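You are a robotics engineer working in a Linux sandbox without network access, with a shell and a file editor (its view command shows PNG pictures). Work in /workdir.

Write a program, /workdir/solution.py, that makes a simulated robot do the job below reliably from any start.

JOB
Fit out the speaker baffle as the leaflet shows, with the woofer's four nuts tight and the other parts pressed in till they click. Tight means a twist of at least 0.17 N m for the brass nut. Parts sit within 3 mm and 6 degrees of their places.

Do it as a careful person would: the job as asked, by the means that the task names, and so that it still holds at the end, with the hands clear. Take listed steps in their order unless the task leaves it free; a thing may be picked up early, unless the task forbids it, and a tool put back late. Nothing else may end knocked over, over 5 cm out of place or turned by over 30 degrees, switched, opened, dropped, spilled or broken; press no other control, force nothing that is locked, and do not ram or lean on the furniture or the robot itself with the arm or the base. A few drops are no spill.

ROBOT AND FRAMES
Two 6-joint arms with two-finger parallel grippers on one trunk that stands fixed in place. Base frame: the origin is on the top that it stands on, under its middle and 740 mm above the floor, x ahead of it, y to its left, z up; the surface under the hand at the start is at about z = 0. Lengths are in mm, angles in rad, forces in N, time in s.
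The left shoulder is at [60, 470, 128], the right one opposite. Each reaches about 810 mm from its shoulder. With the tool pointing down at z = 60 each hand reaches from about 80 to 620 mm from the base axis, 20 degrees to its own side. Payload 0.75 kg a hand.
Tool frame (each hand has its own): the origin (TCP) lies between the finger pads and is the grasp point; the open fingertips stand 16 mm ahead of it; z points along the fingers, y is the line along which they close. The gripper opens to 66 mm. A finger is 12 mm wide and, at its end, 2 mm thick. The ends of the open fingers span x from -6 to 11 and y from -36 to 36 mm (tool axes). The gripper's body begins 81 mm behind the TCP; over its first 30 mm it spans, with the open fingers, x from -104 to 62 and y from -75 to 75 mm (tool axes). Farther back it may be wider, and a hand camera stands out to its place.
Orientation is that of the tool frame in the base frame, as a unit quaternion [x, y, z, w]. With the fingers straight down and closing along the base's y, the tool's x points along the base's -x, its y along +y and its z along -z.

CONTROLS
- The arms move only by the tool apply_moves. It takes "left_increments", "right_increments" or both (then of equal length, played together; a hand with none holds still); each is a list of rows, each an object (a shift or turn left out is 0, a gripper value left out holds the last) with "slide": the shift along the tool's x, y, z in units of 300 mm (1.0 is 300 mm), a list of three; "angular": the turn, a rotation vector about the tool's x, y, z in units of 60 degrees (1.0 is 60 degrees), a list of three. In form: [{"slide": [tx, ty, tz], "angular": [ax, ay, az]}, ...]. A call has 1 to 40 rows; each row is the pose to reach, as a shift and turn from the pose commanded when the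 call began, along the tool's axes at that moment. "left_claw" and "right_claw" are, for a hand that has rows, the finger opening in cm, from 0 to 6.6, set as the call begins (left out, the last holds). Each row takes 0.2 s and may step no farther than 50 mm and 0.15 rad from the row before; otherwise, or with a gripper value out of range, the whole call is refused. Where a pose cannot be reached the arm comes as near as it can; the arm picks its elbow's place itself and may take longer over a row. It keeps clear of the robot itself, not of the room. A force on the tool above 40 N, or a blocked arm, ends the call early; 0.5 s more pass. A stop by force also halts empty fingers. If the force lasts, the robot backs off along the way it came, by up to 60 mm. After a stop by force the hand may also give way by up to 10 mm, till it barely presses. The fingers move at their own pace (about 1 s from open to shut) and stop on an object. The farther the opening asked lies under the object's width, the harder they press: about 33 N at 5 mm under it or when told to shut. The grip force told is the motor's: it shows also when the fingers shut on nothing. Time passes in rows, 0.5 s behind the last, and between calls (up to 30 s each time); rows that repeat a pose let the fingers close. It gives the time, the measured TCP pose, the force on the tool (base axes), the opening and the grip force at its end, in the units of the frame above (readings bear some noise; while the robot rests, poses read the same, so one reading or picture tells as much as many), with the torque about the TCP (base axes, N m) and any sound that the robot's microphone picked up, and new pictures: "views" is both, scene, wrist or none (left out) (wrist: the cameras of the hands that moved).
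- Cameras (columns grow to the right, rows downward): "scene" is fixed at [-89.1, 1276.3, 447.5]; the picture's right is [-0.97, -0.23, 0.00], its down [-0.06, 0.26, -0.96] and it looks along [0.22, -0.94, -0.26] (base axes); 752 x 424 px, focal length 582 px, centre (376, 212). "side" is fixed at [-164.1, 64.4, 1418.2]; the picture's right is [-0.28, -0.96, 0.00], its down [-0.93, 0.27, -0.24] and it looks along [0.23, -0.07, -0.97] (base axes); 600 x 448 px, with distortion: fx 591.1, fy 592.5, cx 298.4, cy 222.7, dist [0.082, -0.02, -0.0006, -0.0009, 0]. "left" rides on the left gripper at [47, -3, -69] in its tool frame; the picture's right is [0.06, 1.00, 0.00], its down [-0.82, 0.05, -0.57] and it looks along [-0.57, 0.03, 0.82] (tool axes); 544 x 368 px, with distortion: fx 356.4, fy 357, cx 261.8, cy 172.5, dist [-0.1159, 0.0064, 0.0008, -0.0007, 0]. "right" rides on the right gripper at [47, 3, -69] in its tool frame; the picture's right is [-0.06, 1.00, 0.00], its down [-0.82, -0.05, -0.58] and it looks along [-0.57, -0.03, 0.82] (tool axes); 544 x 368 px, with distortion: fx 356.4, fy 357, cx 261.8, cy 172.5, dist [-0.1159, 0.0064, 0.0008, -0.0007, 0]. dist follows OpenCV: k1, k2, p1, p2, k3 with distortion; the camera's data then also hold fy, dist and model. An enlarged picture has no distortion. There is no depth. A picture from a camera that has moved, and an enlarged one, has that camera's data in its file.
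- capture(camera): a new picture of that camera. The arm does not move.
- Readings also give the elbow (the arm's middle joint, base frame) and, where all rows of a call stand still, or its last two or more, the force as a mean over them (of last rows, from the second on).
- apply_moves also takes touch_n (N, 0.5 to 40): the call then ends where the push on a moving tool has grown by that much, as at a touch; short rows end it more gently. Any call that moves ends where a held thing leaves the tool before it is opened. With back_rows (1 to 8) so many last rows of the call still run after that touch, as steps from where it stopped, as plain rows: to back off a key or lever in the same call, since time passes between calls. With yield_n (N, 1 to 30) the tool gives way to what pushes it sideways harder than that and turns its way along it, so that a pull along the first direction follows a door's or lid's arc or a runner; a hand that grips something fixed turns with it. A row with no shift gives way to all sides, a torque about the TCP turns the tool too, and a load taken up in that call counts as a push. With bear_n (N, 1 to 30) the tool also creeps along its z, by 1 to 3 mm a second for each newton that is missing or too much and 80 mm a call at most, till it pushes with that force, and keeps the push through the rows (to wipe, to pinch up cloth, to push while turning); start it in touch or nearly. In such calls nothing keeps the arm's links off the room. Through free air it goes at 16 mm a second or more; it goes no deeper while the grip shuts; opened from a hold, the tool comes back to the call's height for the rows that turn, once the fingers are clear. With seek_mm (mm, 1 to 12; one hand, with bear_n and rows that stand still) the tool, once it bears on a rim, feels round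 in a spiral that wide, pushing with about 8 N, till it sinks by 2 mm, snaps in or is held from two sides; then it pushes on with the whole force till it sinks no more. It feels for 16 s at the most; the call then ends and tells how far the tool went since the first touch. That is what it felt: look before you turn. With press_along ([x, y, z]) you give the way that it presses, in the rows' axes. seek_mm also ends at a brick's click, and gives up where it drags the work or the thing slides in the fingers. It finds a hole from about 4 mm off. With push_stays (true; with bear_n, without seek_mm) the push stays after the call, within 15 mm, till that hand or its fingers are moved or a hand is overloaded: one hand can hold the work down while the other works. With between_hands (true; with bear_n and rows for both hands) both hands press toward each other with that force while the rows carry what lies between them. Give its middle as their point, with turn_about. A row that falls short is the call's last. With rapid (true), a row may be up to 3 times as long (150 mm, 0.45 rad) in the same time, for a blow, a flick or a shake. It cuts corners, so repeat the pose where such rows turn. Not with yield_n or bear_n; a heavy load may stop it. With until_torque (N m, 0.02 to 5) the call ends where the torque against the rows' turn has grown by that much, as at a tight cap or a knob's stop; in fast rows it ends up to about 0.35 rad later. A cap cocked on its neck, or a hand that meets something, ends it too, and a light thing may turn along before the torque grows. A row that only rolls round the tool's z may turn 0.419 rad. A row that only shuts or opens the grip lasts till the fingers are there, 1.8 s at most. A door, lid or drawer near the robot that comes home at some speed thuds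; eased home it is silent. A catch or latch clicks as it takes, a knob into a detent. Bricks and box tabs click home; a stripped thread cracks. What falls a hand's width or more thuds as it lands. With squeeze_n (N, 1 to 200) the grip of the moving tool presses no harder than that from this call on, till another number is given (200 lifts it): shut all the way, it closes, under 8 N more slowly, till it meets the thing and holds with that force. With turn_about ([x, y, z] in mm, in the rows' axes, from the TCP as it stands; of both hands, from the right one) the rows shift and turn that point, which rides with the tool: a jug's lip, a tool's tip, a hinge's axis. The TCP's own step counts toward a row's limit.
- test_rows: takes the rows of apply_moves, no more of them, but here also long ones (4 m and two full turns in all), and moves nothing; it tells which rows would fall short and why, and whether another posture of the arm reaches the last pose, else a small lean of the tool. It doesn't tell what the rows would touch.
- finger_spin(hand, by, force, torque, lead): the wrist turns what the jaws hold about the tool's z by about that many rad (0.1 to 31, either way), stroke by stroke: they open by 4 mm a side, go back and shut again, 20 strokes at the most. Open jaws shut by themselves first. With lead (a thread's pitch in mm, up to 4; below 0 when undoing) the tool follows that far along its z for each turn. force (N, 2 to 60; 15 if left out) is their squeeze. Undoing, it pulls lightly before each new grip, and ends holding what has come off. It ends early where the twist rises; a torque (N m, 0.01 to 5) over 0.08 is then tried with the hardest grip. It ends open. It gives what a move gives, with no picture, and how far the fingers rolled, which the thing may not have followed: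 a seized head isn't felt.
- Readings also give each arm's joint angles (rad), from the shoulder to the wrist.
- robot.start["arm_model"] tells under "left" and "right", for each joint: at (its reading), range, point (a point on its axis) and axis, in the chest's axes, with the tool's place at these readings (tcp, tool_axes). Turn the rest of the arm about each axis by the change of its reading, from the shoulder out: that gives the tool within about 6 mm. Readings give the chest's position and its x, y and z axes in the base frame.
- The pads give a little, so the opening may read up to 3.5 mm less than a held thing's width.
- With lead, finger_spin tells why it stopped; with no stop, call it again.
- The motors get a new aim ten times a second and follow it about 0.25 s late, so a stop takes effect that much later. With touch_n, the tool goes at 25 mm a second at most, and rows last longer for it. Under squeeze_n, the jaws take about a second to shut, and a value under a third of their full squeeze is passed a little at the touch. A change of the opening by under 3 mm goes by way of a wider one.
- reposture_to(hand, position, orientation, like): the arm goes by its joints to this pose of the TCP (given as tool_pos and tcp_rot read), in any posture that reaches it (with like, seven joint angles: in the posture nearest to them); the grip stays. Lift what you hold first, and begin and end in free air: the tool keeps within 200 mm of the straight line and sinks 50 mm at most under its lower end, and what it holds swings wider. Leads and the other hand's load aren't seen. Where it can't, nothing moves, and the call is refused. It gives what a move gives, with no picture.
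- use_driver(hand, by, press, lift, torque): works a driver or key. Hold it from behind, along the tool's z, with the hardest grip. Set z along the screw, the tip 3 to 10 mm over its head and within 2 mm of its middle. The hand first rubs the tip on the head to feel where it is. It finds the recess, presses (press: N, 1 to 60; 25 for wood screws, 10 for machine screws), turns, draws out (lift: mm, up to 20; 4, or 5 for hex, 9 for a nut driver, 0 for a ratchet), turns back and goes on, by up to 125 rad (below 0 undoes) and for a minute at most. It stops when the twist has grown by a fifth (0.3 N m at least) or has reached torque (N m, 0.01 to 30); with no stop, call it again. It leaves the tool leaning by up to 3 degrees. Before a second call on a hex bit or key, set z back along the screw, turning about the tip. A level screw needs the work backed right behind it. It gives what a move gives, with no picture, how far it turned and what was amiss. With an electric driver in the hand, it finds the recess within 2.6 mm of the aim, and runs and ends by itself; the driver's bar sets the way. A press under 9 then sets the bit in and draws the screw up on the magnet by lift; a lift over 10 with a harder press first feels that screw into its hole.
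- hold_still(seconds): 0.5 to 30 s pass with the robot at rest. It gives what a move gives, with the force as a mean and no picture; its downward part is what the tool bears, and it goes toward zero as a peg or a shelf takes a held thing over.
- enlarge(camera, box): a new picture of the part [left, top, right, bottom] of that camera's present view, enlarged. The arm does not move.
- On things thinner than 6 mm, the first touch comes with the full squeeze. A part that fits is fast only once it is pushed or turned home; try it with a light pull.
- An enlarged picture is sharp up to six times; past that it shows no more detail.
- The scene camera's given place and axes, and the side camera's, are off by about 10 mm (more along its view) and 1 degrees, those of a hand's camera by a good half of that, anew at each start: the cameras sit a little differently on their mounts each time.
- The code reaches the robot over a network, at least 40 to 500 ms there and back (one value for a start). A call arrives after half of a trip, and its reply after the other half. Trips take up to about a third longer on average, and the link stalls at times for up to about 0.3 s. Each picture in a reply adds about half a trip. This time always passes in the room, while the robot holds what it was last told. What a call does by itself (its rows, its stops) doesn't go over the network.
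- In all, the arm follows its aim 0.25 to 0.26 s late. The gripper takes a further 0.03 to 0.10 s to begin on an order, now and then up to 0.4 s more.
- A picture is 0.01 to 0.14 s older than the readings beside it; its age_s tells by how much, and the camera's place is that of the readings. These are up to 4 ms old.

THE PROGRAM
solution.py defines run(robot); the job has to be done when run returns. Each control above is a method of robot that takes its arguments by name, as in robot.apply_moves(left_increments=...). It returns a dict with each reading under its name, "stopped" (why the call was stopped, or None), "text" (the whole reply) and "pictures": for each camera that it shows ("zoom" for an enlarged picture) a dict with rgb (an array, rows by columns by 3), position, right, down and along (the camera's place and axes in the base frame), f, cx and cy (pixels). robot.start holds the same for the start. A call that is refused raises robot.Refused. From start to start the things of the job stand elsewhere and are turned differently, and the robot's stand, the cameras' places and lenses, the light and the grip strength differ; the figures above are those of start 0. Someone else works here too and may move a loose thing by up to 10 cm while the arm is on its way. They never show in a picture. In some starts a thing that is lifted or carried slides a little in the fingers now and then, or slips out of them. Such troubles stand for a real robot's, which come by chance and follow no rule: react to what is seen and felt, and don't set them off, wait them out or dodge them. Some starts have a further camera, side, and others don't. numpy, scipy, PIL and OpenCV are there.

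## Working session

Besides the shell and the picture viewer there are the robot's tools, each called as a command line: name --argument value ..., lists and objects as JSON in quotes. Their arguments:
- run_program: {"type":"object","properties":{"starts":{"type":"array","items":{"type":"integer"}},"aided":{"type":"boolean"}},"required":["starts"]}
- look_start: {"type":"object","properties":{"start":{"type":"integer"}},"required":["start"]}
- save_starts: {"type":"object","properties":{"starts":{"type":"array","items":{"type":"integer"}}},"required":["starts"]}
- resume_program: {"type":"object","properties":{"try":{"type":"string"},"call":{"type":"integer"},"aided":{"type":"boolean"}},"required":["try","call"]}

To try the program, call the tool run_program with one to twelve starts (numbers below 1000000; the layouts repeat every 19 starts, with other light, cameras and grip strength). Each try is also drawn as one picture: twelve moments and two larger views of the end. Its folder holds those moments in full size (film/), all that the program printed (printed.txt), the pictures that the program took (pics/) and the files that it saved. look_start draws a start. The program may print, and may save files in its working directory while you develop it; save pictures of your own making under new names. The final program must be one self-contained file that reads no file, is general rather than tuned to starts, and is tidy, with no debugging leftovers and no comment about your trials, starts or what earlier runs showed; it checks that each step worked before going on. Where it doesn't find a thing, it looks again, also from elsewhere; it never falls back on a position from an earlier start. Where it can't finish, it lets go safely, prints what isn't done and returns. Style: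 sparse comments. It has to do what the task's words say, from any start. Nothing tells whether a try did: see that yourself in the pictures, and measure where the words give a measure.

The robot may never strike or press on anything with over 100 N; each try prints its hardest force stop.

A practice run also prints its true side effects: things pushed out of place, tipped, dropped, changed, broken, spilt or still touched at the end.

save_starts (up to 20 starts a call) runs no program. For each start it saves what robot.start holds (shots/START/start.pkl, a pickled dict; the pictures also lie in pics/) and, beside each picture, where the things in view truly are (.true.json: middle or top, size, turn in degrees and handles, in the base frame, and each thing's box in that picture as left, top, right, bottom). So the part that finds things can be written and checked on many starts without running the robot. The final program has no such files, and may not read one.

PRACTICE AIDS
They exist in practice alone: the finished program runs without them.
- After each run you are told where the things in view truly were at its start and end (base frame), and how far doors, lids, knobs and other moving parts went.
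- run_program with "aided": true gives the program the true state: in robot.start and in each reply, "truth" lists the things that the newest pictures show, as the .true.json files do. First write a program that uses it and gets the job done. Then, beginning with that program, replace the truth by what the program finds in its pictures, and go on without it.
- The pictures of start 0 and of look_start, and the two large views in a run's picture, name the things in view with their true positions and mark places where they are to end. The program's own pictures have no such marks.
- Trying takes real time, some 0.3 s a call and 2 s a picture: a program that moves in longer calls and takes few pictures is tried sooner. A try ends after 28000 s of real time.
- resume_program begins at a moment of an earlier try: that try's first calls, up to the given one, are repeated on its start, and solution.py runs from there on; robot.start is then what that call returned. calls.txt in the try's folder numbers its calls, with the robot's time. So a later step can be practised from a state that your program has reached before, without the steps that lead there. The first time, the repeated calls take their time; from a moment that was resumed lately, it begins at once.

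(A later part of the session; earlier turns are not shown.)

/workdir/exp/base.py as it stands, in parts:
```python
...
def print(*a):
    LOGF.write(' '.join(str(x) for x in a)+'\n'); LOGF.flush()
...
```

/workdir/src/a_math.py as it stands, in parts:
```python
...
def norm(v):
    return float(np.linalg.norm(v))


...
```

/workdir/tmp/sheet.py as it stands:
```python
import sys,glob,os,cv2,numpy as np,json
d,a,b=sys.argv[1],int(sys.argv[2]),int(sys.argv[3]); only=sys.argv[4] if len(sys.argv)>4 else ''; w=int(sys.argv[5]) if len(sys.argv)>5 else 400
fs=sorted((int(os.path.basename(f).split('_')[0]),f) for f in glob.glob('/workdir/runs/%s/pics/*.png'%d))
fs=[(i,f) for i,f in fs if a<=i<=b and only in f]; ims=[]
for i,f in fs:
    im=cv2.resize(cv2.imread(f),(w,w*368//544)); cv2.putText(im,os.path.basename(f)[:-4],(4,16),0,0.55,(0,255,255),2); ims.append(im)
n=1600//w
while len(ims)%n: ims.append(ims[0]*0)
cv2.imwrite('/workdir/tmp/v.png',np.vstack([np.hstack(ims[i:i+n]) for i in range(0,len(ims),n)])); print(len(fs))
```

View /workdir/runs/036_start123/film.png

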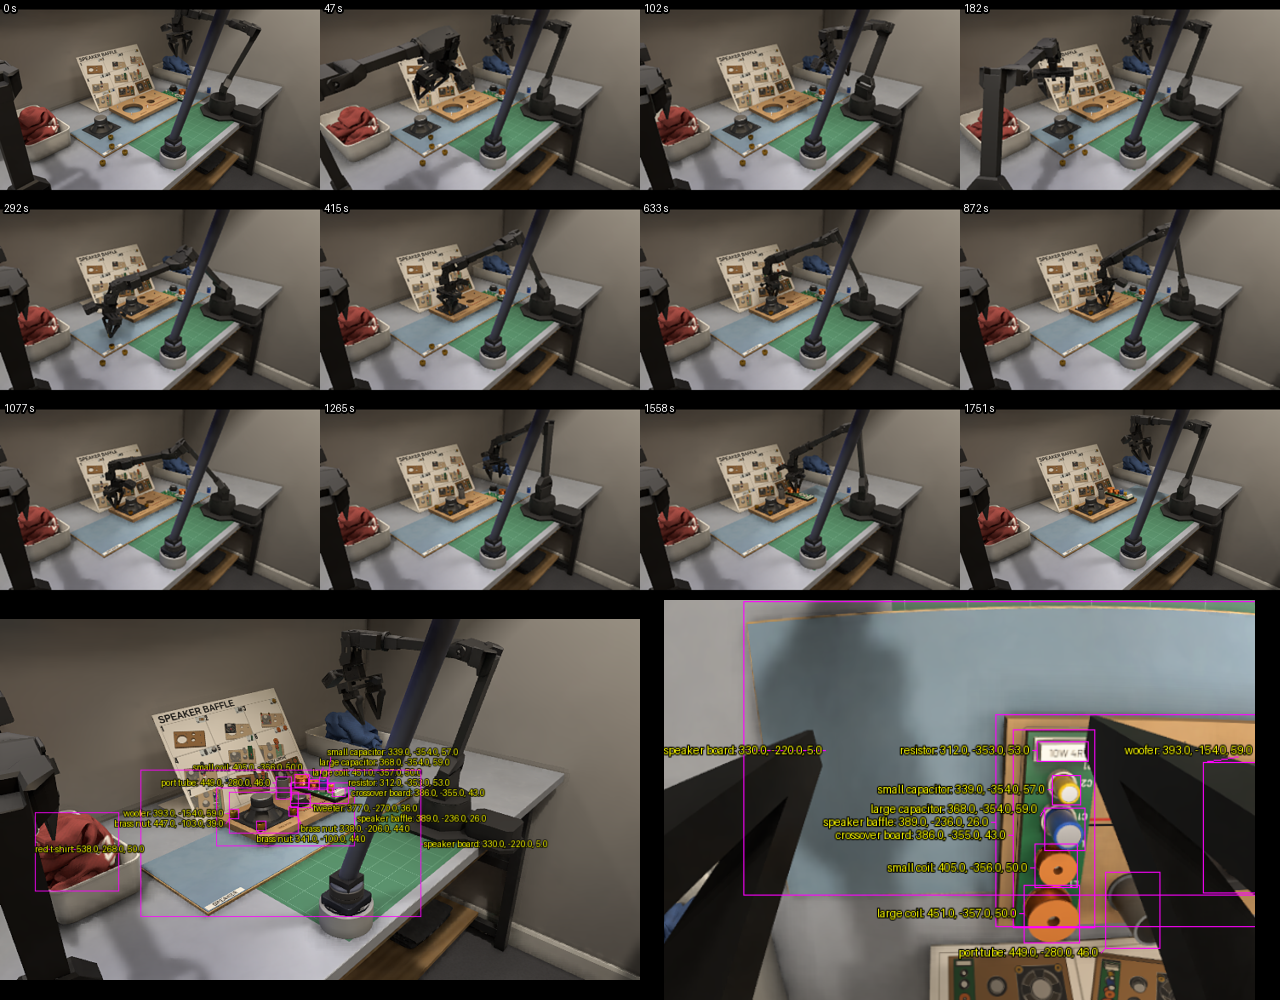

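```bash
cd /workdir; cat > tmp/seats.py <<'E'
import numpy as np
# baffle (x,y,z,turn), then woofer, 4 nuts, tweeter, port, crossover, Lcoil, Scoil, Lcap, Scap, resistor
D={120:[(315,79,29,-91),(316,161,62),(368,107,44),(264,215,44),(370,213,44),(262,109,44),(302,45,39),(374,36,52),(312,-40,46),(376,-41,56),(330,-40,54),(293,-39,62),(264,-39,58),(237,-38,52)],
121:[(313,-20,29,-90),(313,62,62),(366,9,44),(259,114,44),(260,8,44),(365,115,44),(301,-54,39),(373,-62,52),(314,-139,46),(378,-139,56),(332,-139,54),(295,-139,62),(266,-140,58),(239,-140,52)],
122:[(315,180,29,-90),(316,262,62),(263,315,44),(263,209,44),(369,315,44),(369,209,44),(303,146,39),(375,138,52),(315,61,46),(379,61,56),(333,61,54),(296,61,62),(267,61,58),(240,61,52)],
123:[(389,-236,26,-92),(393,-154,59),(341,-100,44),(447,-103,39),(338,-206,44),(444,-209,39),(377,-270,36),(449,-280,46),(386,-355,43),(451,-357,50),(405,-356,50),(368,-354,59),(339,-354,57),(312,-353,53)],
124:[(307,-228,29,-89),(305,-146,62),(254,-200,44),(358,-92,44),(252,-94,44),(360,-198,44),(296,-262,39),(368,-269,52),(310,-347,46),(374,-346,56),(328,-347,54),(290,-347,62),(262,-348,58),(235,-348,52)],
125:[(314,85,29,-91),(314,166,62),(261,114,44),(368,219,44),(367,113,44),(262,220,44),(301,51,39),(373,42,52),(313,-34,46),(377,-35,56),(331,-34,54),(294,-34,62),(265,-34,58),(238,-33,52)],
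126:[(264,-172,29,-90),(264,-90,62),(212,-37,44),(317,-143,44),(318,-37,44),(211,-143,44),(252,-206,39),(324,-214,52),(264,-291,46),(328,-291,56),(282,-291,54),(245,-291,62),(216,-291,58),(189,-291,52)],
127:[(310,-223,29,-89),(308,-142,62),(362,-194,44),(256,-195,44),(361,-88,44),(255,-89,44),(298,-258,39),(370,-265,52),(311,-342,46),(375,-341,56),(329,-342,54),(292,-343,62),(263,-343,58),(236,-344,52)],
128:[(311,-17,29,-90),(311,65,62),(258,118,44),(258,12,44),(364,12,44),(364,118,44),(299,-51,39),(371,-59,52),(310,-136,46),(374,-136,56),(328,-136,54),(291,-136,62),(262,-136,58),(235,-136,52)]}
ref=np.array([(0,0,0),(0,82,33),(-53,29,15),(-53,135,15),(53,29,15),(53,135,15),(-12,-34,10),(60,-42,23),(0,-119,17),(64,-119,27),(18,-119,25),(-19,-119,33),(-48,-119,29),(-75,-119,23)],float)
for k,v in D.items():
    P=np.array([p[:3] for p in v],float); n=P[2:6]-P[1]; P[2:6]=P[2:6][np.argsort((n[:,0]>0)*2+(n[:,1]>0))]
    a,b=ref-ref.mean(0),P-P.mean(0); U,_,Vt=np.linalg.svd(b.T@a); R=U@np.diag([1,1,np.linalg.det(U@Vt)])@Vt
    e=b-a@R.T; e-=e[0]
    print(k,'tilt %.1f'%np.degrees(np.arccos(R[2,2])),'worst %.1f mm'%np.linalg.norm(e,axis=1).max(),'worst height %.1f'%np.abs(e@R[:,2]).max())
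E
python3 tmp/seats.py; python3 tmp/sheet.py 036_start129 462 552 '' 400; cp tmp/v.png tmp/v129.png; ls runs/036_start123/pics | grep png | awk '{printf "%s ", $0}' | tail -c 1200
```

```text
120 tilt 0.0 worst 0.9 mm worst height 0.1
121 tilt 0.0 worst 0.7 mm worst height 0.0
122 tilt 0.0 worst 0.9 mm worst height 0.0
123 tilt 2.7 worst 0.8 mm worst height 0.7
124 tilt 0.0 worst 0.8 mm worst height 0.0
125 tilt 0.0 worst 1.2 mm worst height 0.0
126 tilt 0.0 worst 0.7 mm worst height 0.0
127 tilt 0.0 worst 1.4 mm worst height 0.1
128 tilt 0.0 worst 0.6 mm worst height 0.0
26
ight.png 374_right.png 380_right.png 382_right.png 400_right.png 402_right.png 429_right.png 438_right.png 450_right.png 459_right.png 467_zoom.png 469_left.png 475_left.png 481_zoom.png 483_right.png 485_right.png 491_right.png 494_right.png 524_right.png 526_right.png 561_right.png 572_right.png 576_right.png 581_right.png 588_right.png 593_right.png 605_right.png 615_right.png 617_right.png 619_right.png 627_right.png 629_right.png 652_right.png 655_zoom.png 657_right.png 659_right.png 665_right.png 667_right.png 687_right.png 690_zoom.png 692_right.png 694_right.png 696_right.png 701_zoom.png 703_right.png 709_right.png 713_right.png 717_right.png 721_right.png 727_zoom.png 730_right.png 732_right.png 737_right.png 739_right.png 756_right.png 758_zoom.png 760_right.png 762_right.png 768_right.png 770_right.png 788_right.png 790_right.png 811_zoom.png 820_right.png 822_right.png 828_right.png 830_right.png 846_right.png 848_right.png 863_zoom.png 865_right.png 867_right.png 873_right.png 875_right.png 890_right.png 894_zoom.png 896_right.png 898_right.png 904_right.png 906_right.png 926_right.png 928_zoom.png 930_right.png 932_right.png 939_right.png 941_right.png 961_right.png 
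```

View /workdir/tmp/v129.png

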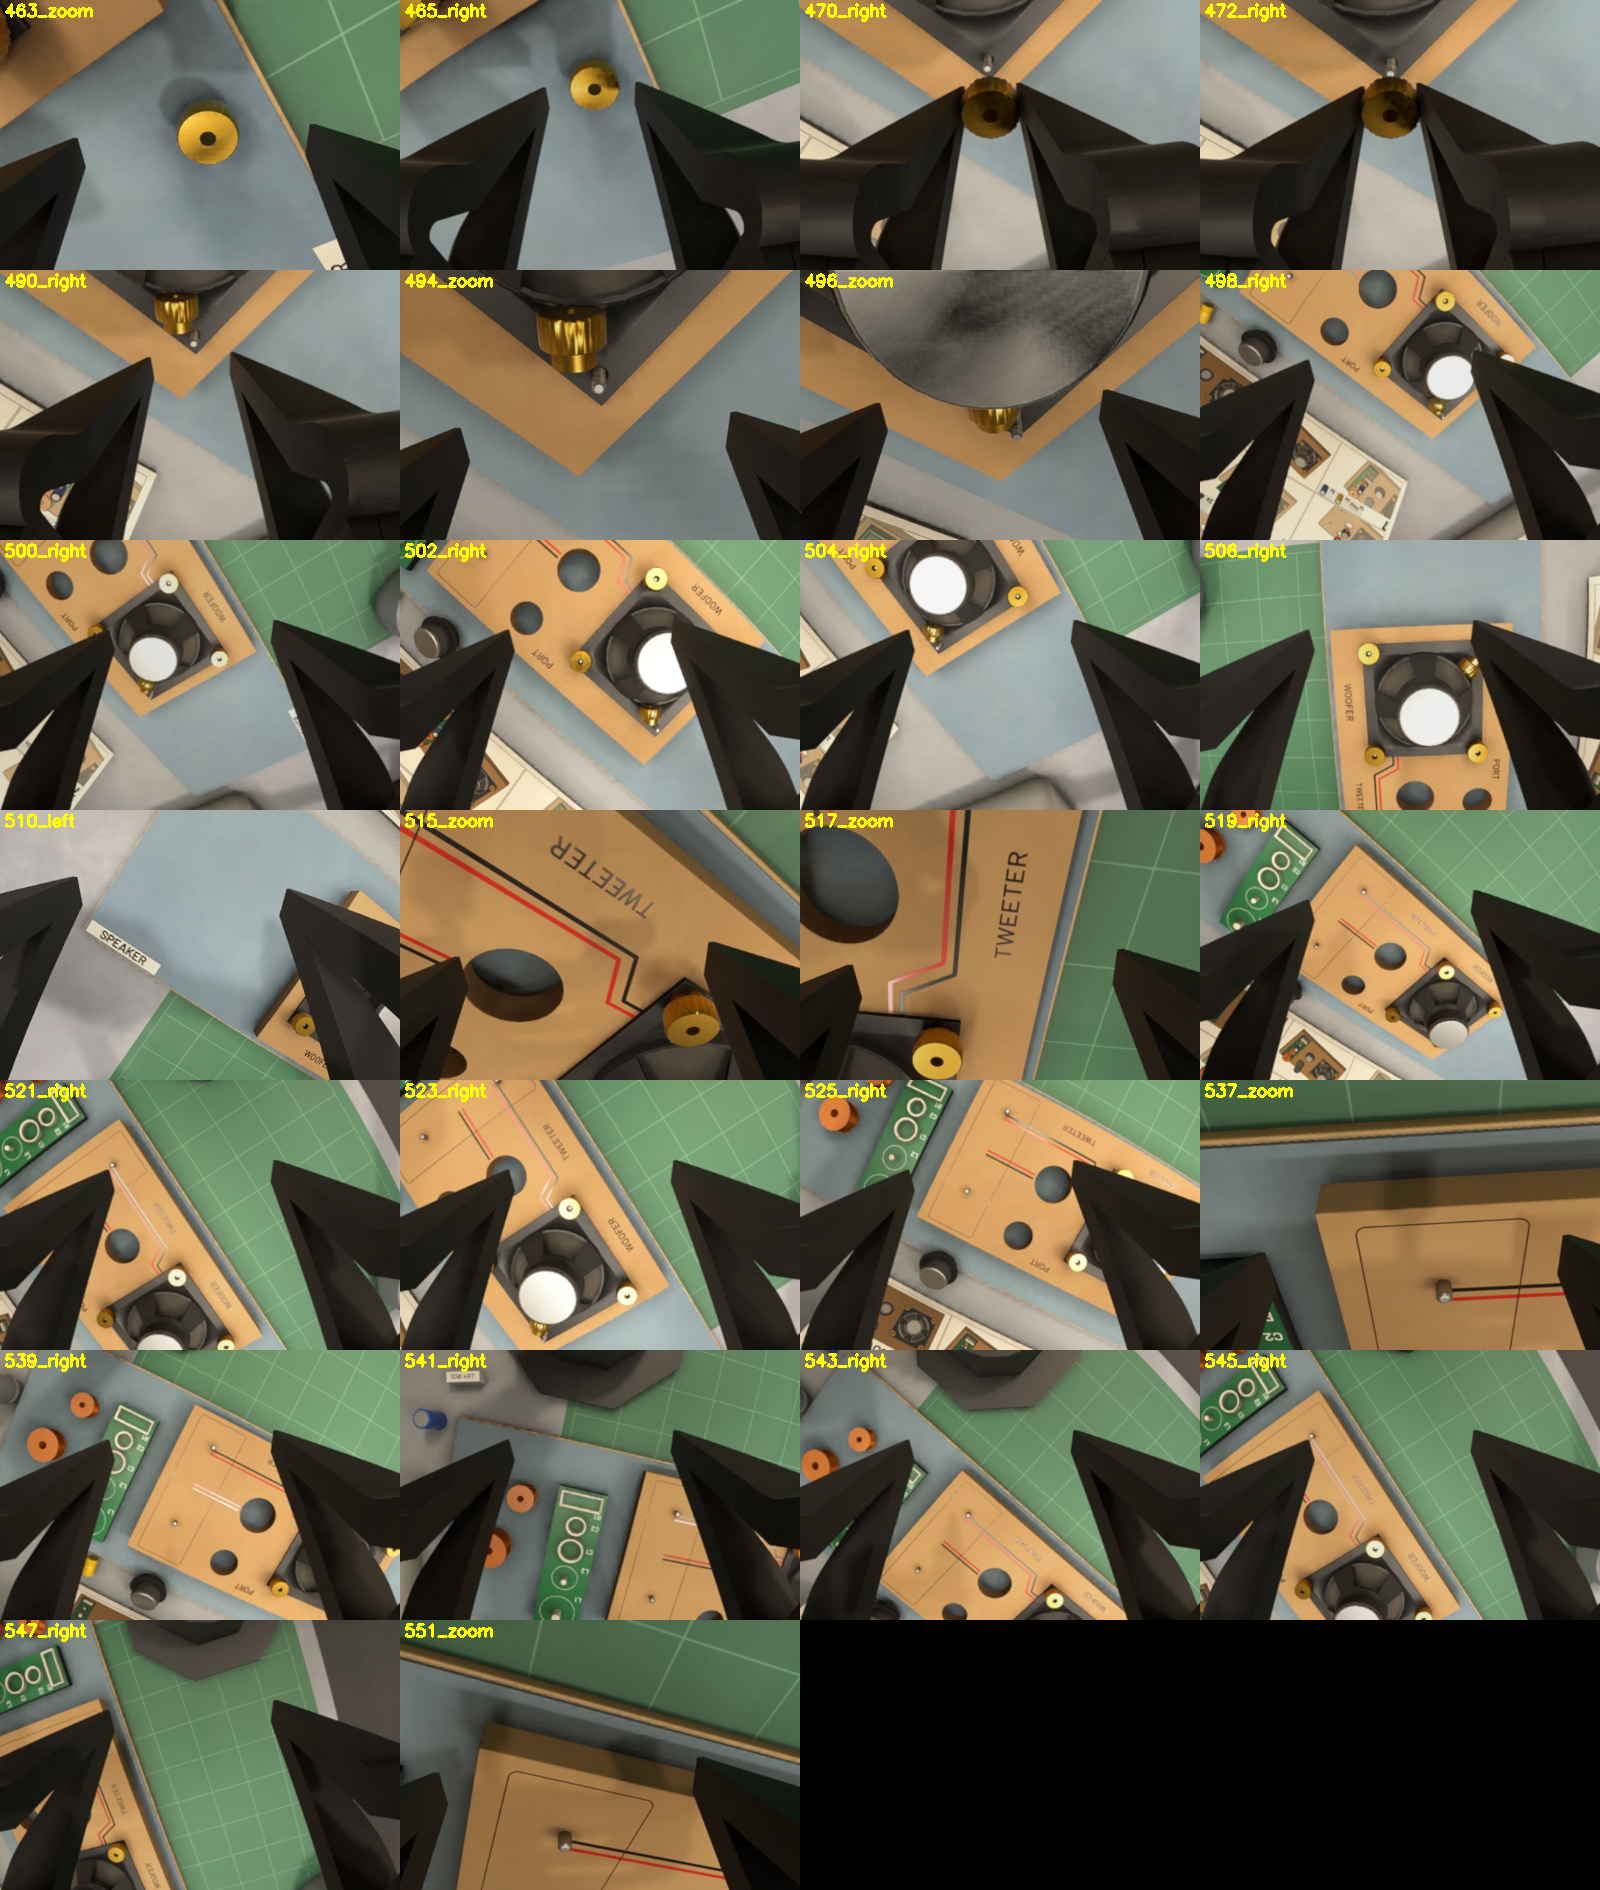

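```bash
cd /workdir; python3 tmp/sheet.py 036_start123 686 848 '' 320; sed -n 640,790p runs/036_start123/calls.txt | awk '{printf "%s:%s:%s ", $1,$2,substr($4,1,4)}'; echo; cat runs/036_start123/pics/709_right.json | head -c 600
```

```text
31
640:1331.7:appl 641:1332.0:capt 642:1341.0:appl 643:1342.2:appl 644:1346.4:appl 645:1346.7:enla 646:1351.2:appl 647:1351.5:capt 648:1352.9:appl 649:1354.7:appl 650:1356.1:appl 651:1357.6:appl 652:1362.7:appl 653:1363.0:capt 654:1367.6:appl 655:1368.7:appl 656:1374.2:appl 657:1374.5:capt 658:1378.8:appl 659:1379.8:appl 660:1381.3:appl 661:1381.6:capt 662:1386.5:appl 663:1387.5:appl 664:1389.0:appl 665:1389.3:capt 666:1393.8:appl 667:1395.0:appl 668:1397.3:appl 669:1397.7:test 670:1400.5:appl 671:1400.8:enla 672:1404.6:appl 673:1404.9:capt 674:1408.0:appl 675:1408.3:capt 676:1410.8:appl 677:1412.7:appl 678:1414.2:appl 679:1417.7:appl 680:1418.0:capt 681:1419.8:appl 682:1420.1:capt 683:1421.4:appl 684:1422.4:appl 685:1423.4:appl 686:1424.5:appl 687:1425.5:appl 688:1426.5:appl 689:1427.5:appl 690:1428.6:appl 691:1429.6:appl 692:1430.7:appl 693:1431.7:appl 694:1432.8:appl 695:1433.8:appl 696:1434.8:appl 697:1436.4:appl 698:1438.4:appl 699:1438.7:capt 700:1443.9:appl 701:1444.2:enla 702:1449.3:appl 703:1449.6:capt 704:1453.6:appl 705:1454.0:capt 706:1455.4:appl 707:1457.2:appl 708:1459.3:appl 709:1460.8:appl 710:1465.1:appl 711:1465.4:capt 712:1467.2:appl 713:1467.6:capt 714:1468.8:appl 715:1469.9:appl 716:1470.9:appl 717:1472.0:appl 718:1473.0:appl 719:1474.0:appl 720:1475.1:appl 721:1476.1:appl 722:1477.1:appl 723:1478.2:appl 724:1479.2:appl 725:1480.2:appl 726:1481.3:appl 727:1482.3:appl 728:1483.9:appl 729:1485.9:appl 730:1486.2:capt 731:1488.5:appl 732:1488.8:capt 733:1491.5:appl 734:1492.5:appl 735:1493.6:appl 736:1494.7:appl 737:1495.7:appl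 738:1496.7:appl 739:1497.8:appl 740:1498.9:appl 741:1499.9:appl 742:1500.9:appl 743:1501.9:appl 744:1503.0:appl 745:1504.0:appl 746:1506.0:appl 747:1507.0:test 748:1507.3:test 749:1507.6:test 750:1508.0:test 751:1508.4:test 752:1514.2:appl 753:1514.5:enla 754:1516.1:test 755:1516.4:test 756:1516.8:test 757:1517.1:test 758:1517.4:test 759:1517.7:test 760:1518.0:test 761:1523.8:appl 762:1524.1:capt 763:1530.2:appl 764:1530.5:capt 765:1532.1:appl 766:1534.0:appl 767:1535.4:appl 768:1536.9:appl 769:1544.2:appl 770:1544.5:capt 771:1546.5:appl 772:1546.8:capt 773:1548.6:appl 774:1549.6:appl 775:1550.7:appl 776:1551.7:appl 777:1552.7:appl 778:1553.8:appl 779:1554.8:appl 780:1555.8:appl 781:1556.8:appl 782:1557.9:appl 783:1558.9:appl 784:1559.9:appl 785:1561.5:appl 786:1563.5:appl 787:1563.8:capt 788:1566.2:appl 789:1566.5:capt 790:1569.4:appl 
{"position": [146.0, -294.9, 115.0], "right": [-0.9985, -0.0368, -0.0394], "down": [-0.053, 0.8017, 0.5954], "along": [0.0096, 0.5967, -0.8025], "f": 356.4, "cx": 261.8, "cy": 172.5, "fy": 357.0, "dist": [-0.1159, 0.0064, 0.0008, -0.0007, 0], "model": "radial", "age_s": 0.036}
```

View /workdir/tmp/v.png

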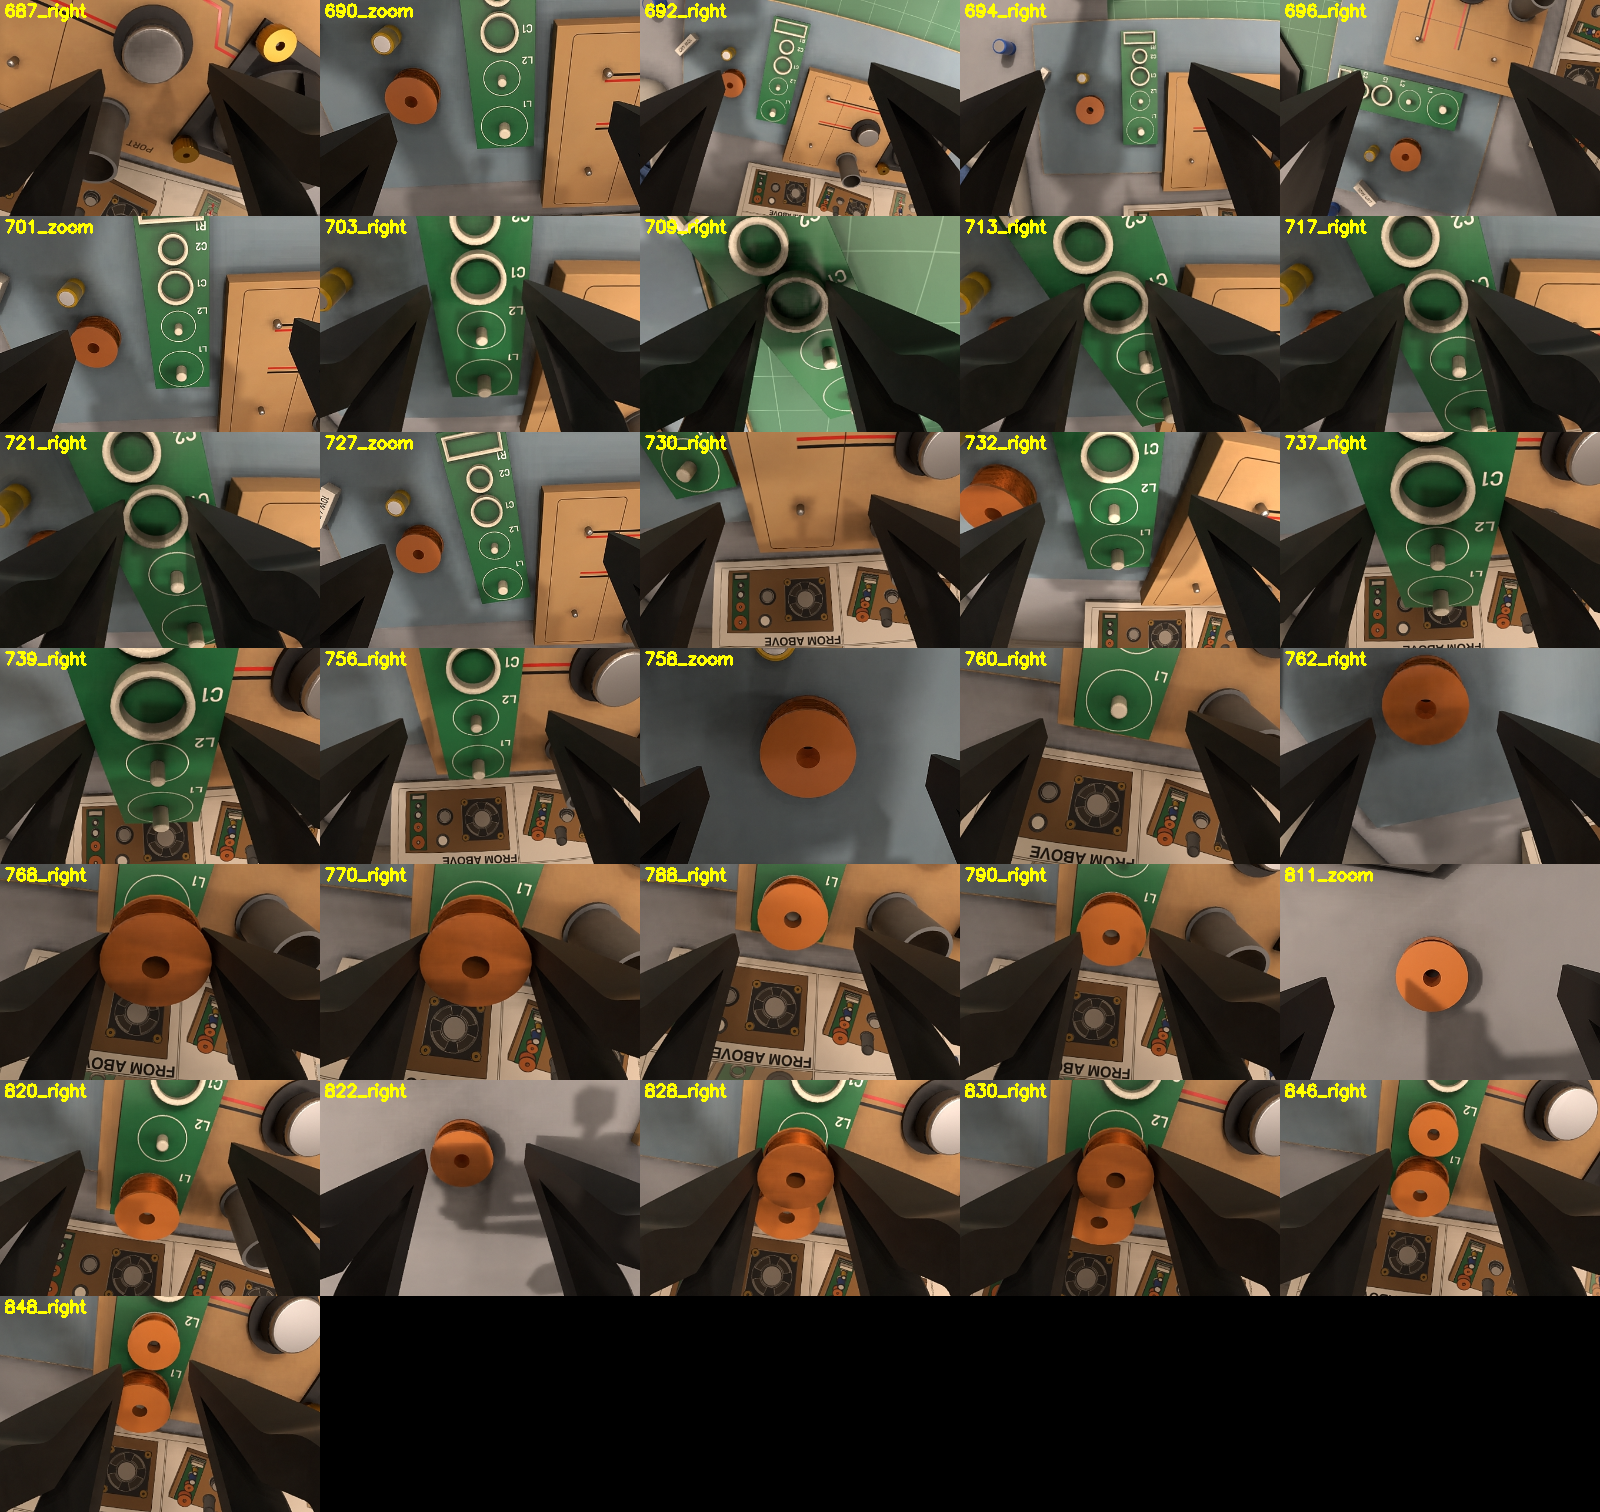

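```bash
cd /workdir; cat > tmp/tight.py <<'E'
import sys
for s in range(120,129):
    C=[l.split() for l in open(f'runs/036_start{s}/calls.txt')]; t=[0]+[float(c[1]) for c in C]
    C=[(c[3][:4],round(b-a,1)) for c,a,b in zip(C,t,t[1:])]
    # a nut's screwing: a long stretch of apply_moves of several seconds each
    i=0; print('==',s)
    while i<len(C):
        j=i
        while j<len(C) and C[j][0]=='appl': j+=1
        if j-i>=10 and sum(d>3 for _,d in C[i:j])>=5:
            k=j
            while k<len(C) and C[k][0] not in('enla','test') and k<j+45: k+=1
            print('  ',i,' '.join('|' if n=='capt' else str(d) for n,d in C[j-3:k]))
            j=k
        i=j+1
E
python3 tmp/tight.py; grep -hE "tighten" runs/034_start111/out.txt | cut -c1-220 | head -14
```

```text
== 120
   187 1.4 7.1 1.8 | 1.8 1.4 1.4 7.4 1.8 | 1.6 1.4 4.5 1.4 2.3 5.9
   260 4.4 7.0 1.8 | 1.7 1.4 6.2 1.9 | 1.7 1.4 1.4 1.4 4.8 1.4 2.3
   339 4.3 7.4 2.0 | 1.7 1.4 1.4 1.4 5.2 1.8 | 1.7 1.4 4.4 1.6 2.2
   416 1.4 6.9 1.8 | 1.7 1.3 8.5 4.4 1.4 2.4 1.8 | 1.7 3.8 1.3 1.7 | 3.5 1.4 2.2 6.7 3.0
== 121
   147 1.0 7.7 1.4 | 1.1 1.0 1.1 4.8 1.4 | 1.2 4.3 1.3 1.9 7.8
   218 1.0 6.1 4.4 | 1.2 1.0 6.7 1.4 | 1.1 1.0 1.1 1.0 6.9 1.5 | 1.1 4.0 1.0 1.9
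   301 1.0 7.9 1.4 | 1.2 1.1 6.8 1.7 | 1.2 1.0 3.2 1.5 1.9 8.7
   402 1.0 8.6 1.6 | 1.2 1.0 1.1 1.0 6.7 1.5 | 1.2 4.1 1.0 1.9
== 122
   136 1.1 6.8 1.4 | 1.2 1.1 1.1 8.3 4.0 1.1 2.3 2.1 | 1.2 1.2 1.0 4.2 0.9 1.5 | 1.3 1.1 1.0 3.1 1.1 1.9 6.0
   217 4.1 6.9 1.7 | 1.3 1.1 1.1 6.3 1.7 | 1.3 1.1 1.1 2.5 1.1 1.9
   333 1.1 7.8 1.7 | 1.2 8.0 2.3 | 1.3 3.8 1.1 1.9 8.4
   397 1.1 11.0 1.8 | 1.3 1.1 5.6 1.6 | 1.2 1.1 5.1 1.1 1.9 7.2 3.3 | 3.6 | 2.8 1.2 1.4 4.9 | 2.0 1.4 1.9 7.7 5.0 | 5.6 | 3.2 | 1.3 2.5 1.3 1.3 4.5 | 1.6 | 1.1 0.9 0.9 0.9 0.9 0.9
== 123
   157 4.3 7.0 1.7 | 1.4 1.3 1.4 1.2 7.4 4.3 1.2 2.5 1.6 | 6.9 1.0 2.1 | 1.5 1.2 2.6 1.6 | 1.4 1.3 1.2 7.1 2.0 1.2 1.3 3.1 1.6 | 1.5 1.3 1.2 3.8 1.2 2.1 7.2
   260 1.2 7.5 2.1 | 1.5 7.6 4.1 1.2 1.2 2.7 1.8 | 1.5 1.2 1.3 8.0 1.1 2.1 | 1.4 1.3 2.6 1.6 | 6.9 2.0 | 1.4 2.3 1.7 | 1.4 1.4 1.2 1.3 5.0 1.2 2.0 6.7
   357 4.3 7.6 1.7 | 1.4 1.2 6.7 4.0 1.3 1.2 2.3 1.7 | 1.6 1.2 1.2 8.3 1.0 2.0 1.3 1.2 2.2 1.6 | 1.4 1.2 7.4 2.1 1.2 1.3 2.5 1.6 | 1.5 1.2 2.5 1.3 2.1 8.6 4.1
   476 1.2 7.7 1.9 | 1.5 1.2 1.2 1.3 7.1 4.3 1.3 1.2 2.3 1.6 | 7.2 1.0 2.5 | 1.4 1.2 2.4 1.6 | 1.4 1.2 1.2 7.1 2.0 | 1.5 1.2 2.5 1.6 | 1.5 1.2 1.3 1.2 7.5 1.8 1.3 1.2 1.2 2.5 1.6 | 1.4
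== 124
   155 1.0 7.2 1.4 | 1.0 1.0 1.0 1.0 7.3 4.0 1.0 1.0 1.0 2.3 1.8 | 1.1 1.0 0.9 1.0 5.0 0.8 1.3 | 1.1 3.8 1.2 1.8 8.7 4.2
   257 4.0 7.6 1.8 | 1.1 1.0 1.0 7.7 1.6 | 1.1 1.0 1.0 4.4 1.0 1.8 8.3
   329 1.0 5.2 4.4 | 1.1 4.4 4.0 4.4 5.0 1.1 4.4 4.9 7.6 1.8 | 1.1 1.0 1.1 0.9 4.7 1.3 | 1.1 1.0 0.9 1.0 3.2 1.0 1.8 3.9 3.4
   418 1.0 5.2 3.9 | 1.1 1.0 4.6 4.8 1.0 6.5 1.4 | 1.0 1.0 1.0 1.0 7.6 4.2 | 1.1 1.1 1.0 2.3 1.4 | 1.1 0.9 1.0 1.0 2.7 0.7 1.4 | 3.0 1.0 1.7 9.1 3.4
== 125
   135 0.9 4.8 4.0 | 1.1 8.6 1.4 | 1.0 0.9 1.0 5.0 1.4 | 1.1 1.0 4.4 1.0 1.7
   217 1.0 6.6 1.2 | 1.0 0.9 1.0 1.0 3.4 1.3 | 1.0 1.0 3.8 1.0 1.8
   301 1.0 7.9 1.5 | 1.0 1.0 5.3 1.3 | 1.1 0.9 1.0 4.1 1.0 1.8 9.0
   375 3.9 7.9 1.4 | 1.0 1.0 0.9 7.8 3.8 0.9 1.0 1.9 1.4 | 1.1 0.9 2.6 0.8 1.4 | 1.0 1.0 1.0 2.3 1.0 1.7 6.8 4.4
== 126
   194 1.1 4.5 4.1 | 1.3 1.1 4.7 4.2 1.2 4.5 4.1 6.8 1.5 | 1.2 1.1 6.8 1.8 | 1.2 1.1 1.1 5.6 1.1 1.9 5.6 3.8
   283 1.1 6.6 1.5 | 1.3 1.1 1.1 6.3 1.5 | 1.3 1.1 1.1 1.1 4.1 1.1 2.0 5.1 4.6
   362 4.1 6.9 1.5 | 1.3 1.1 1.1 7.4 1.7 | 1.2 1.2 2.4 1.2 1.9 4.6 4.0
   429 1.2 4.6 3.9 | 1.3 4.5 4.1 4.5 4.1 1.2 1.1 1.1 4.5 4.1 1.1 7.1 1.5 | 1.2 1.1 1.2 7.3 1.7 | 1.3 3.3 1.1 1.9 6.8 | 12.0 | 5.0 | 1.3 2.5 1.1 1.1 1.3 1.4 6.0 | 1.5 | 1.1 0.9 0.9 0.9
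== 127
   174 1.2 6.9 1.6 | 1.4 1.2 1.2 5.5 1.6 | 1.4 1.2 1.1 1.2 4.3 1.2 2.0 9.0 2.2
   250 1.2 7.7 1.6 | 1.3 1.2 8.1 2.2 | 1.4 2.8 1.2 1.9 4.6 5.7
   339 1.1 5.4 5.0 | 1.3 4.6 5.0 8.9 2.0 | 1.4 1.1 1.2 1.2 6.7 2.3 | 1.4 1.2 1.1 1.2 2.7 1.1 2.0 4.1 4.6
   434 1.2 7.1 1.9 | 1.4 1.1 1.2 1.2 6.6 2.0 | 1.5 1.1 1.2 1.2 2.6 1.2 2.0 7.9 | 6.5 | 4.6 | 1.5 2.6 1.2 1.2 1.4 1.3 7.2 | 1.6 | 1.2 1.0 0.9 1.2 1.0 1.0 1.0 0.9 1.0 1.0 0.9 1.0 1.0 0.9
== 128
   145 1.4 8.9 1.9 | 1.5 1.3 1.3 7.1 1.7 | 4.4 1.3 2.1 5.1
   219 1.3 6.7 1.7 | 1.5 1.3 1.3 1.3 4.7 1.7 | 1.5 1.3 1.3 4.3 2.1 2.1
   299 4.3 7.7 1.7 | 1.5 1.3 1.3 6.0 1.9 | 1.5 1.3 2.7 1.2 2.1
   364 1.3 7.1 1.7 | 1.6 5.4 1.7 | 1.5 4.1 1.8 2.0
  tighten 39.37 [-2.5 -0.2 -0.4] q5 2.50 F[ 1.8  2.  -0.3] Mz 0.18 w 20.6/29 t 313 
  tighten 39.82 [-1.3  2.2  2. ] q5 -2.48 F[ 0.  -0.1 -0.6] Mz -0.13 w 20.6/29 t 329 stopped in row 13 (left hand): the torque grew by the amount asked;=
  tighten 40.01 [-0.4  1.9  0.1] q5 -2.51 F[-0.1 -0.1 -0.8] Mz -0.08 w 20.6/29 t 336 stopped in row 10 (left hand): the torque grew by the amount asked;=
  tighten 39.07 [-2.   0.3 -0.6] q5 2.52 F[ 0.7  0.7 -1.1] Mz 0.12 w 20.7/29 t 467 
  tighten 39.61 [-0.7  2.7  0.1] q5 -2.43 F[-0.4  0.3  1. ] Mz -0.12 w 20.6/29 t 483 stopped in row 12 (left hand): the torque grew by the amount asked;=
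  tighten 39.80 [-0.5  1.9 -0.4] q5 -2.44 F[-1.2  0.6  0.1] Mz -0.08 w 20.3/29 t 489 stopped in row 11 (left hand): the torque grew by the amount asked;=
  tighten 39.20 [-1.7  0.4 -1.2] q5 2.52 F[2.3 0.6 2.5] Mz 0.16 w 21.0/29 t 616 
  tighten 39.83 [0.4 3.3 0.7] q5 -2.37 F[0.7 1.3 0.1] Mz -0.11 w 20.6/29 t 631 stopped in row 12 (left hand): the torque grew by the amount asked;=
  tighten 40.01 [0.2 3.6 0.7] q5 -2.39 F[-0.8  0.7  0.4] Mz -0.11 w 20.4/29 t 636 stopped in row 10 (left hand): the torque grew by the amount asked;=
  tighten 39.10 [ 0.4 -0.2 -1. ] q5 2.52 F[-2.8  4.9 -0.4] Mz 0.22 w 20.2/29 t 766 
  tighten 39.42 [-1.4  2.4  1.1] q5 -2.59 F[-0.1  0.5  0.5] Mz -0.03 w 20.5/29 t 785 stopped in row 11 (left hand): the torque grew by the amount asked;=
  tighten 39.57 [-1.4  1.6  0.8] q5 -2.65 F[0.  2.  0.6] Mz -0.03 w 20.4/29 t 793 stopped in row 9 (left hand): the torque grew by the amount asked;=
```

```bash
cd /workdir; sed -e 's/range(120,129)/[123]/; s/k<j+45/k<j+90/' tmp/tight.py > tmp/tight2.py; python3 tmp/tight2.py | tail -1; echo; ls -d runs/0{2[5-9],3[0-6]}_* | wc -l; grep -lE "brass nut is not in its place" runs/0{2[5-9],3[0-6]}_*/{printed,out}.txt 2>/dev/null; python3 tmp/sheet.py 036_start120 1 560 '' 200 >/dev/null; ls runs/036_start120/pics | grep png | awk '{printf "%s ", $0}' | cut -c1-1800; md5sum solution.py runs/036_start120/solution.py
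```

```text
   476 1.2 7.7 1.9 | 1.5 1.2 1.2 1.3 7.1 4.3 1.3 1.2 2.3 1.6 | 7.2 1.0 2.5 | 1.4 1.2 2.4 1.6 | 1.4 1.2 1.2 7.1 2.0 | 1.5 1.2 2.5 1.6 | 1.5 1.2 1.3 1.2 7.5 1.8 1.3 1.2 1.2 2.5 1.6 | 1.4 1.2 1.3 7.1 1.3 2.0 9.2 1.6 | 11.4 | 4.5 | 1.4 2.7 1.2 1.3 1.2 1.4 6.3 | 1.7 | 1.3 1.1 1.0 1.1 1.0 1.0 1.2 1.0 1.1 1.0 1.0 1.1 1.0 1.1 1.0 1.0 1.1 1.0 1.0 1.1 1.5 2.1 |

86
runs/029_start66/printed.txt
runs/028_start66/out.txt
runs/028_start70/out.txt
runs/029_start66/out.txt
runs/036_start129/printed.txt
000_left.png 000_right.png 000_scene.png 000_side.png 001_left.png 002_right.png 006_left.png 009_left.png 011_left.png 014_left.png 016_left.png 019_left.png 021_left.png 024_left.png 026_left.png 029_left.png 031_left.png 034_left.png 037_left.png 040_left.png 043_left.png 047_left.png 051_right.png 054_right.png 056_right.png 059_right.png 061_right.png 064_right.png 066_right.png 069_right.png 071_right.png 074_right.png 077_right.png 079_right.png 082_right.png 084_right.png 088_left.png 090_left.png 093_left.png 099_left.png 101_left.png 125_left.png 127_zoom.png 130_left.png 143_zoom.png 145_zoom.png 148_left.png 150_left.png 152_left.png 154_left.png 159_zoom.png 161_left.png 167_left.png 173_zoom.png 175_left.png 184_left.png 190_zoom.png 192_left.png 197_left.png 199_left.png 218_left.png 221_left.png 250_left.png 256_left.png 264_zoom.png 266_left.png 271_left.png 273_left.png 297_left.png 299_left.png 333_left.png 338_left.png 351_zoom.png 356_left.png 362_left.png 364_left.png 381_left.png 383_left.png 414_left.png 422_left.png 432_zoom.png 437_left.png 442_left.png 444_left.png 462_left.png 464_left.png 497_left.png 505_left.png 510_left.png 517_zoom.png 519_right.png 521_right.png 527_right.png 529_right.png 555_right.png 557_right.png 559_right.png 565_right.png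 567_right.png 586_right.png 588_zoom.png 590_right.png 592_right.png 597_right.png 599_right.png 616_right.png 618_zoom.png 620_right.png 627_right.png 629_right.png 650_right.png 652_right.png 669_zoom.png 672_right.png 679_right.png 681_right.png 703_right.png 705_right.png 727_zoom.png 735_right.png 740_right.png 742_right.png 756_right.png 758_right.png 772_zoom.png 774_right.png 780_right.png 782_right.png 799_right.png 801_zoom.png 803_right.png 811_right.png 813_right.png 830_right.png 
cd6d3f7cf189b582552083adfb53ed98  solution.py
cd6d3f7cf189b582552083adfb53ed98  runs/036_start120/solution.py
```

```bash
cd /workdir; cat tmp/nuts.py; python3 tmp/nuts.py runs/03[024]_* 2>&1 | cut -c1-260 | tail -90
```

```text
import re,sys,glob
for d in sys.argv[1:]:
    lines=[l for l in open(d+'/out.txt',errors='ignore') if 'crept' not in l]
    cur=[];y0=None;grip=0
    for l in lines:
        if l.startswith(' screw') and not cur: cur=['']; y0=None
        if not cur: continue
        m=re.search(r'(tighten|turn) ([\d.]+) .* w [\d.]+/(\d+)',l)
        if m:
            grip=m[3]
            if m[1]=='tighten' or 'stopped' in l: cur.append(('T' if m[1]=='tighten' else 't')+('!' if 'torque' in l or 'the torq' in l else ''))
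        m=re.search(r'(?:review|centre) .* yaw (-?\d+) T.* yaw (-?\d+)',l)
        if m and len(cur)>1:
            y=int(m[1])-int(m[2]); y0=y if y0 is None else y0
            cur[-1]+=str((y0-y+180)%360-180)
        if l.startswith('DONE'):
            print(d[-7:],grip,' '.join(cur)[:170]); cur=[]
start64 33  t!0 T!14 T!
start64 33  t!0 T!4 T!
start66 25  t!0 T t!10 T t!11 T!
start66 25  t!0 T t!6 T8 t!9 T!
start66 25  t!0 T t!16 T!17 T t!21 T!
start66 25  t!0 T t!6 T7 t!4 T5 t!-6 T!
start69 32  t!0 T!10 T!
start69 32  t!0 T!2 T!
start69 32  t!0 T!1 T!
start69 31  t!0 T!14 T!
start73 22  t!0 T t!12 T!13 T!
start73 22  t!0 T t!8 T t!9 T!
start73 22  t!0 T2 t!1 T!2 T!
start73 22  t!0 T6 t!9 T t!10 T t!11 T!
start74 24  t!0 T t!20 T!21 T!
start74 24  t!0 T t!4 T6 t!6 T!
start74 24  t!0 T8 t!9 T10 t!10 T!
start74 24  t!0 T t!4 T!5 T!
start47 32  t!0 T!5 T!
start47 33  t!0 T!10 T!
start47 33  t!0 T!9 T!
start47 33  t!0 T!2 T!
start66 25  t!0 T t!4 T!5 T t!6 T t!8 T!
start66 25  t!0 T t!1 T2 t!3 T!
start66 25  t!0 T t!13 T t!14 T t!15 T!
start66 25  t!0 T t!9 T!10 T!
start77 33  t!0 T!11 T!
start77 33  t!0 T!9 T!
start77 33  t!0 T!16 T!
start77 33  t!0 T!12 T!
start78 33  t!0 T!0 T!
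start78 33  t!0 T!10 T!
start78 34  t!0 T!1 T!
start78 33  t!0 T!10 T!
start83 22  t!0 T!7 T!
start83 22  t!0 T t!6 T7 t!2 T!
start83 22  t!0 T t!8 T!9 T!
start83 22  t!0 T5 t!6 T!6 T!
start85 33  t!0 T!13 T!
start85 33  t!0 T t!14 T!15 T!
start85 33  t!0 T!4 T!
start85 33  t!0 T!9 T!
start91 27  t!0 T t!19 T!19 T!
start91 27  t!0 T!3 T!
start91 27  t!0 T!14 T!
start91 28  t!0 T!7 T!
start94 34  t!0 T!3 T!
start94 33  t!0 T!6 T!
start94 33  t!0 T!1 T!
start94 33  t!0 T!11 T!
tart102 33  t!0 T!13 T!
tart102 33  t!0 T!14 T!
tart102 33  t!0 T!11 T!
tart102 32  t!0 T!7 T!
tart110 33  t!0 T!7 T!
tart110 34  t!0 T!4 T!
tart110 33  t!0 T!13 T!
tart110 33  t!0 T!1 T!
tart111 29  t!0 T t!20 T!21 T!
tart111 29  t!0 T t!14 T!14 T!
tart111 29  t!0 T t!7 T!7 T!
tart111 29  t!0 T t!4 T!5 T!
tart112 30  t!0 T!10 T!
tart112 30  t!0 T!9 T!
tart112 30  t!0 T!3 T!
tart112 30  t!0 T!9 T!
tart113 29  t!0 T!18 T!
tart113 29  t!0 T!7 T!
tart113 29  t!0 T!11 T!
tart113 29  t!0 T!10 T!
tart114 33  t!0 T!11 T!
tart114 33  t!0 T!9 T!
tart114 33  t!0 T!13 T!
tart114 33  t!0 T!6 T!
tart115 27  t!0 T t!6 T7 t!7 T!
tart115 27  t!0 T!1 T!
tart115 27  t!0 T!14 T!
tart115 27  t!0 T t!13 T t!14 T!
tart116 33  t!0 T!7 T!
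tart116 33  t!0 T!13 T!
tart116 33  t!0 T!6 T!
tart116 33  t!0 T!6 T!
tart117 33  t!0 T!8 T!
tart117 33  t!0 T!10 T!
tart117 33  t!0 T!21 T!
tart117 33  t!0 T!6 T!
tart118 33  t!0 T!16 T!
tart118 33  t!0 T!7 T!
tart118 33  t!0 T!3 T!
tart118 34  t!0 T!18 T!
```

```bash
cd /workdir; python3 - <<'E'
import cv2,numpy as np
ims=[]
for n in ('181_right','284_right','375_right','472_right','203_right','304_right','392_right','490_right'):
    im=cv2.imread(f'runs/036_start129/pics/{n}.png')[30:230,160:360]
    im=cv2.resize(np.clip(255*(im/255.)**0.7,0,255).astype(np.uint8),(400,400),interpolation=cv2.INTER_CUBIC); cv2.putText(im,n,(4,16),0,0.55,(0,255,255),2); ims.append(im)
cv2.imwrite('tmp/v.png',np.vstack([np.hstack(ims[:4]),np.hstack(ims[4:])]))
E
awk 'NR>1{printf "%s:%s:%.1f ", $1,substr($4,1,4),$2-p} {p=$2}' runs/036_start129/calls.txt | tr ' ' '\n' | sed -n 425,475p | tr '\n' ' '; echo; grep -n -A22 "^class Thing" src/e_kinds.py; grep -n "NUT" src/e_kinds.py
```

```text
426:appl:0.9 427:appl:0.9 428:appl:0.8 429:appl:0.9 430:appl:0.9 431:appl:0.9 432:appl:0.9 433:appl:0.9 434:appl:0.9 435:appl:0.9 436:appl:0.8 437:appl:0.9 438:appl:0.9 439:appl:1.4 440:appl:1.9 441:capt:0.2 442:appl:1.5 443:appl:1.3 444:appl:3.1 445:enla:0.1 446:appl:4.0 447:enla:0.1 448:appl:11.3 449:capt:0.2 450:appl:2.2 451:capt:0.1 452:appl:2.5 453:capt:0.1 454:appl:2.4 455:capt:0.2 456:appl:6.5 457:capt:0.2 458:appl:4.8 459:appl:6.2 460:capt:0.2 461:appl:4.0 462:appl:1.1 463:appl:6.7 464:appl:3.3 465:enla:0.2 466:appl:5.4 467:enla:0.2 468:appl:9.8 469:capt:0.2 470:appl:2.4 471:capt:0.2 472:appl:2.2 473:capt:0.2 474:appl:2.6 475:capt:0.1 476:appl:3.3 
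131:class Thing:
132-    """A part on the bench; seat is its pose on the baffle once it is fitted, turned is how far a nut is run down,
133-    moves is how often it has been set down elsewhere and tries how often the hand has gone for it."""
134-
135-    def __init__(self, kind, pose):
136-        self.kind, self.pose, self.seat = kind, pose, None
137-        self.turned, self.moves, self.tries, self.askew = 0.0, 0, 0, False
138-
139-    @property
140-    def middle(self):
141-        return self.pose @ (UP * self.kind.height / 2)
142-
143-    def facing(self, eye):
144-        """How squarely an end of the part faces that point."""
145-        return abs(unit(eye - self.middle) @ self.pose.axis)
146-
147-    def bounds(self, margin):
148-        points = self.pose @ self.kind.shape.points
149-        return np.array(list(itertools.product(*zip(points.min(0) - margin, points.max(0) + margin))))
102:NUT = Kind('brass nut', nut_shape(), 21.6, 5, BRASS, (0, 90, 180))
117:    *[Slot(NUT, BAFFLE, flat(x - 82, y, PANEL + 7), STUD - 7) for x, y in CORNERS],
127:UNCLIPPED, BULKY = (WOOFER, NUT), (WOOFER, CROSSOVER)
```

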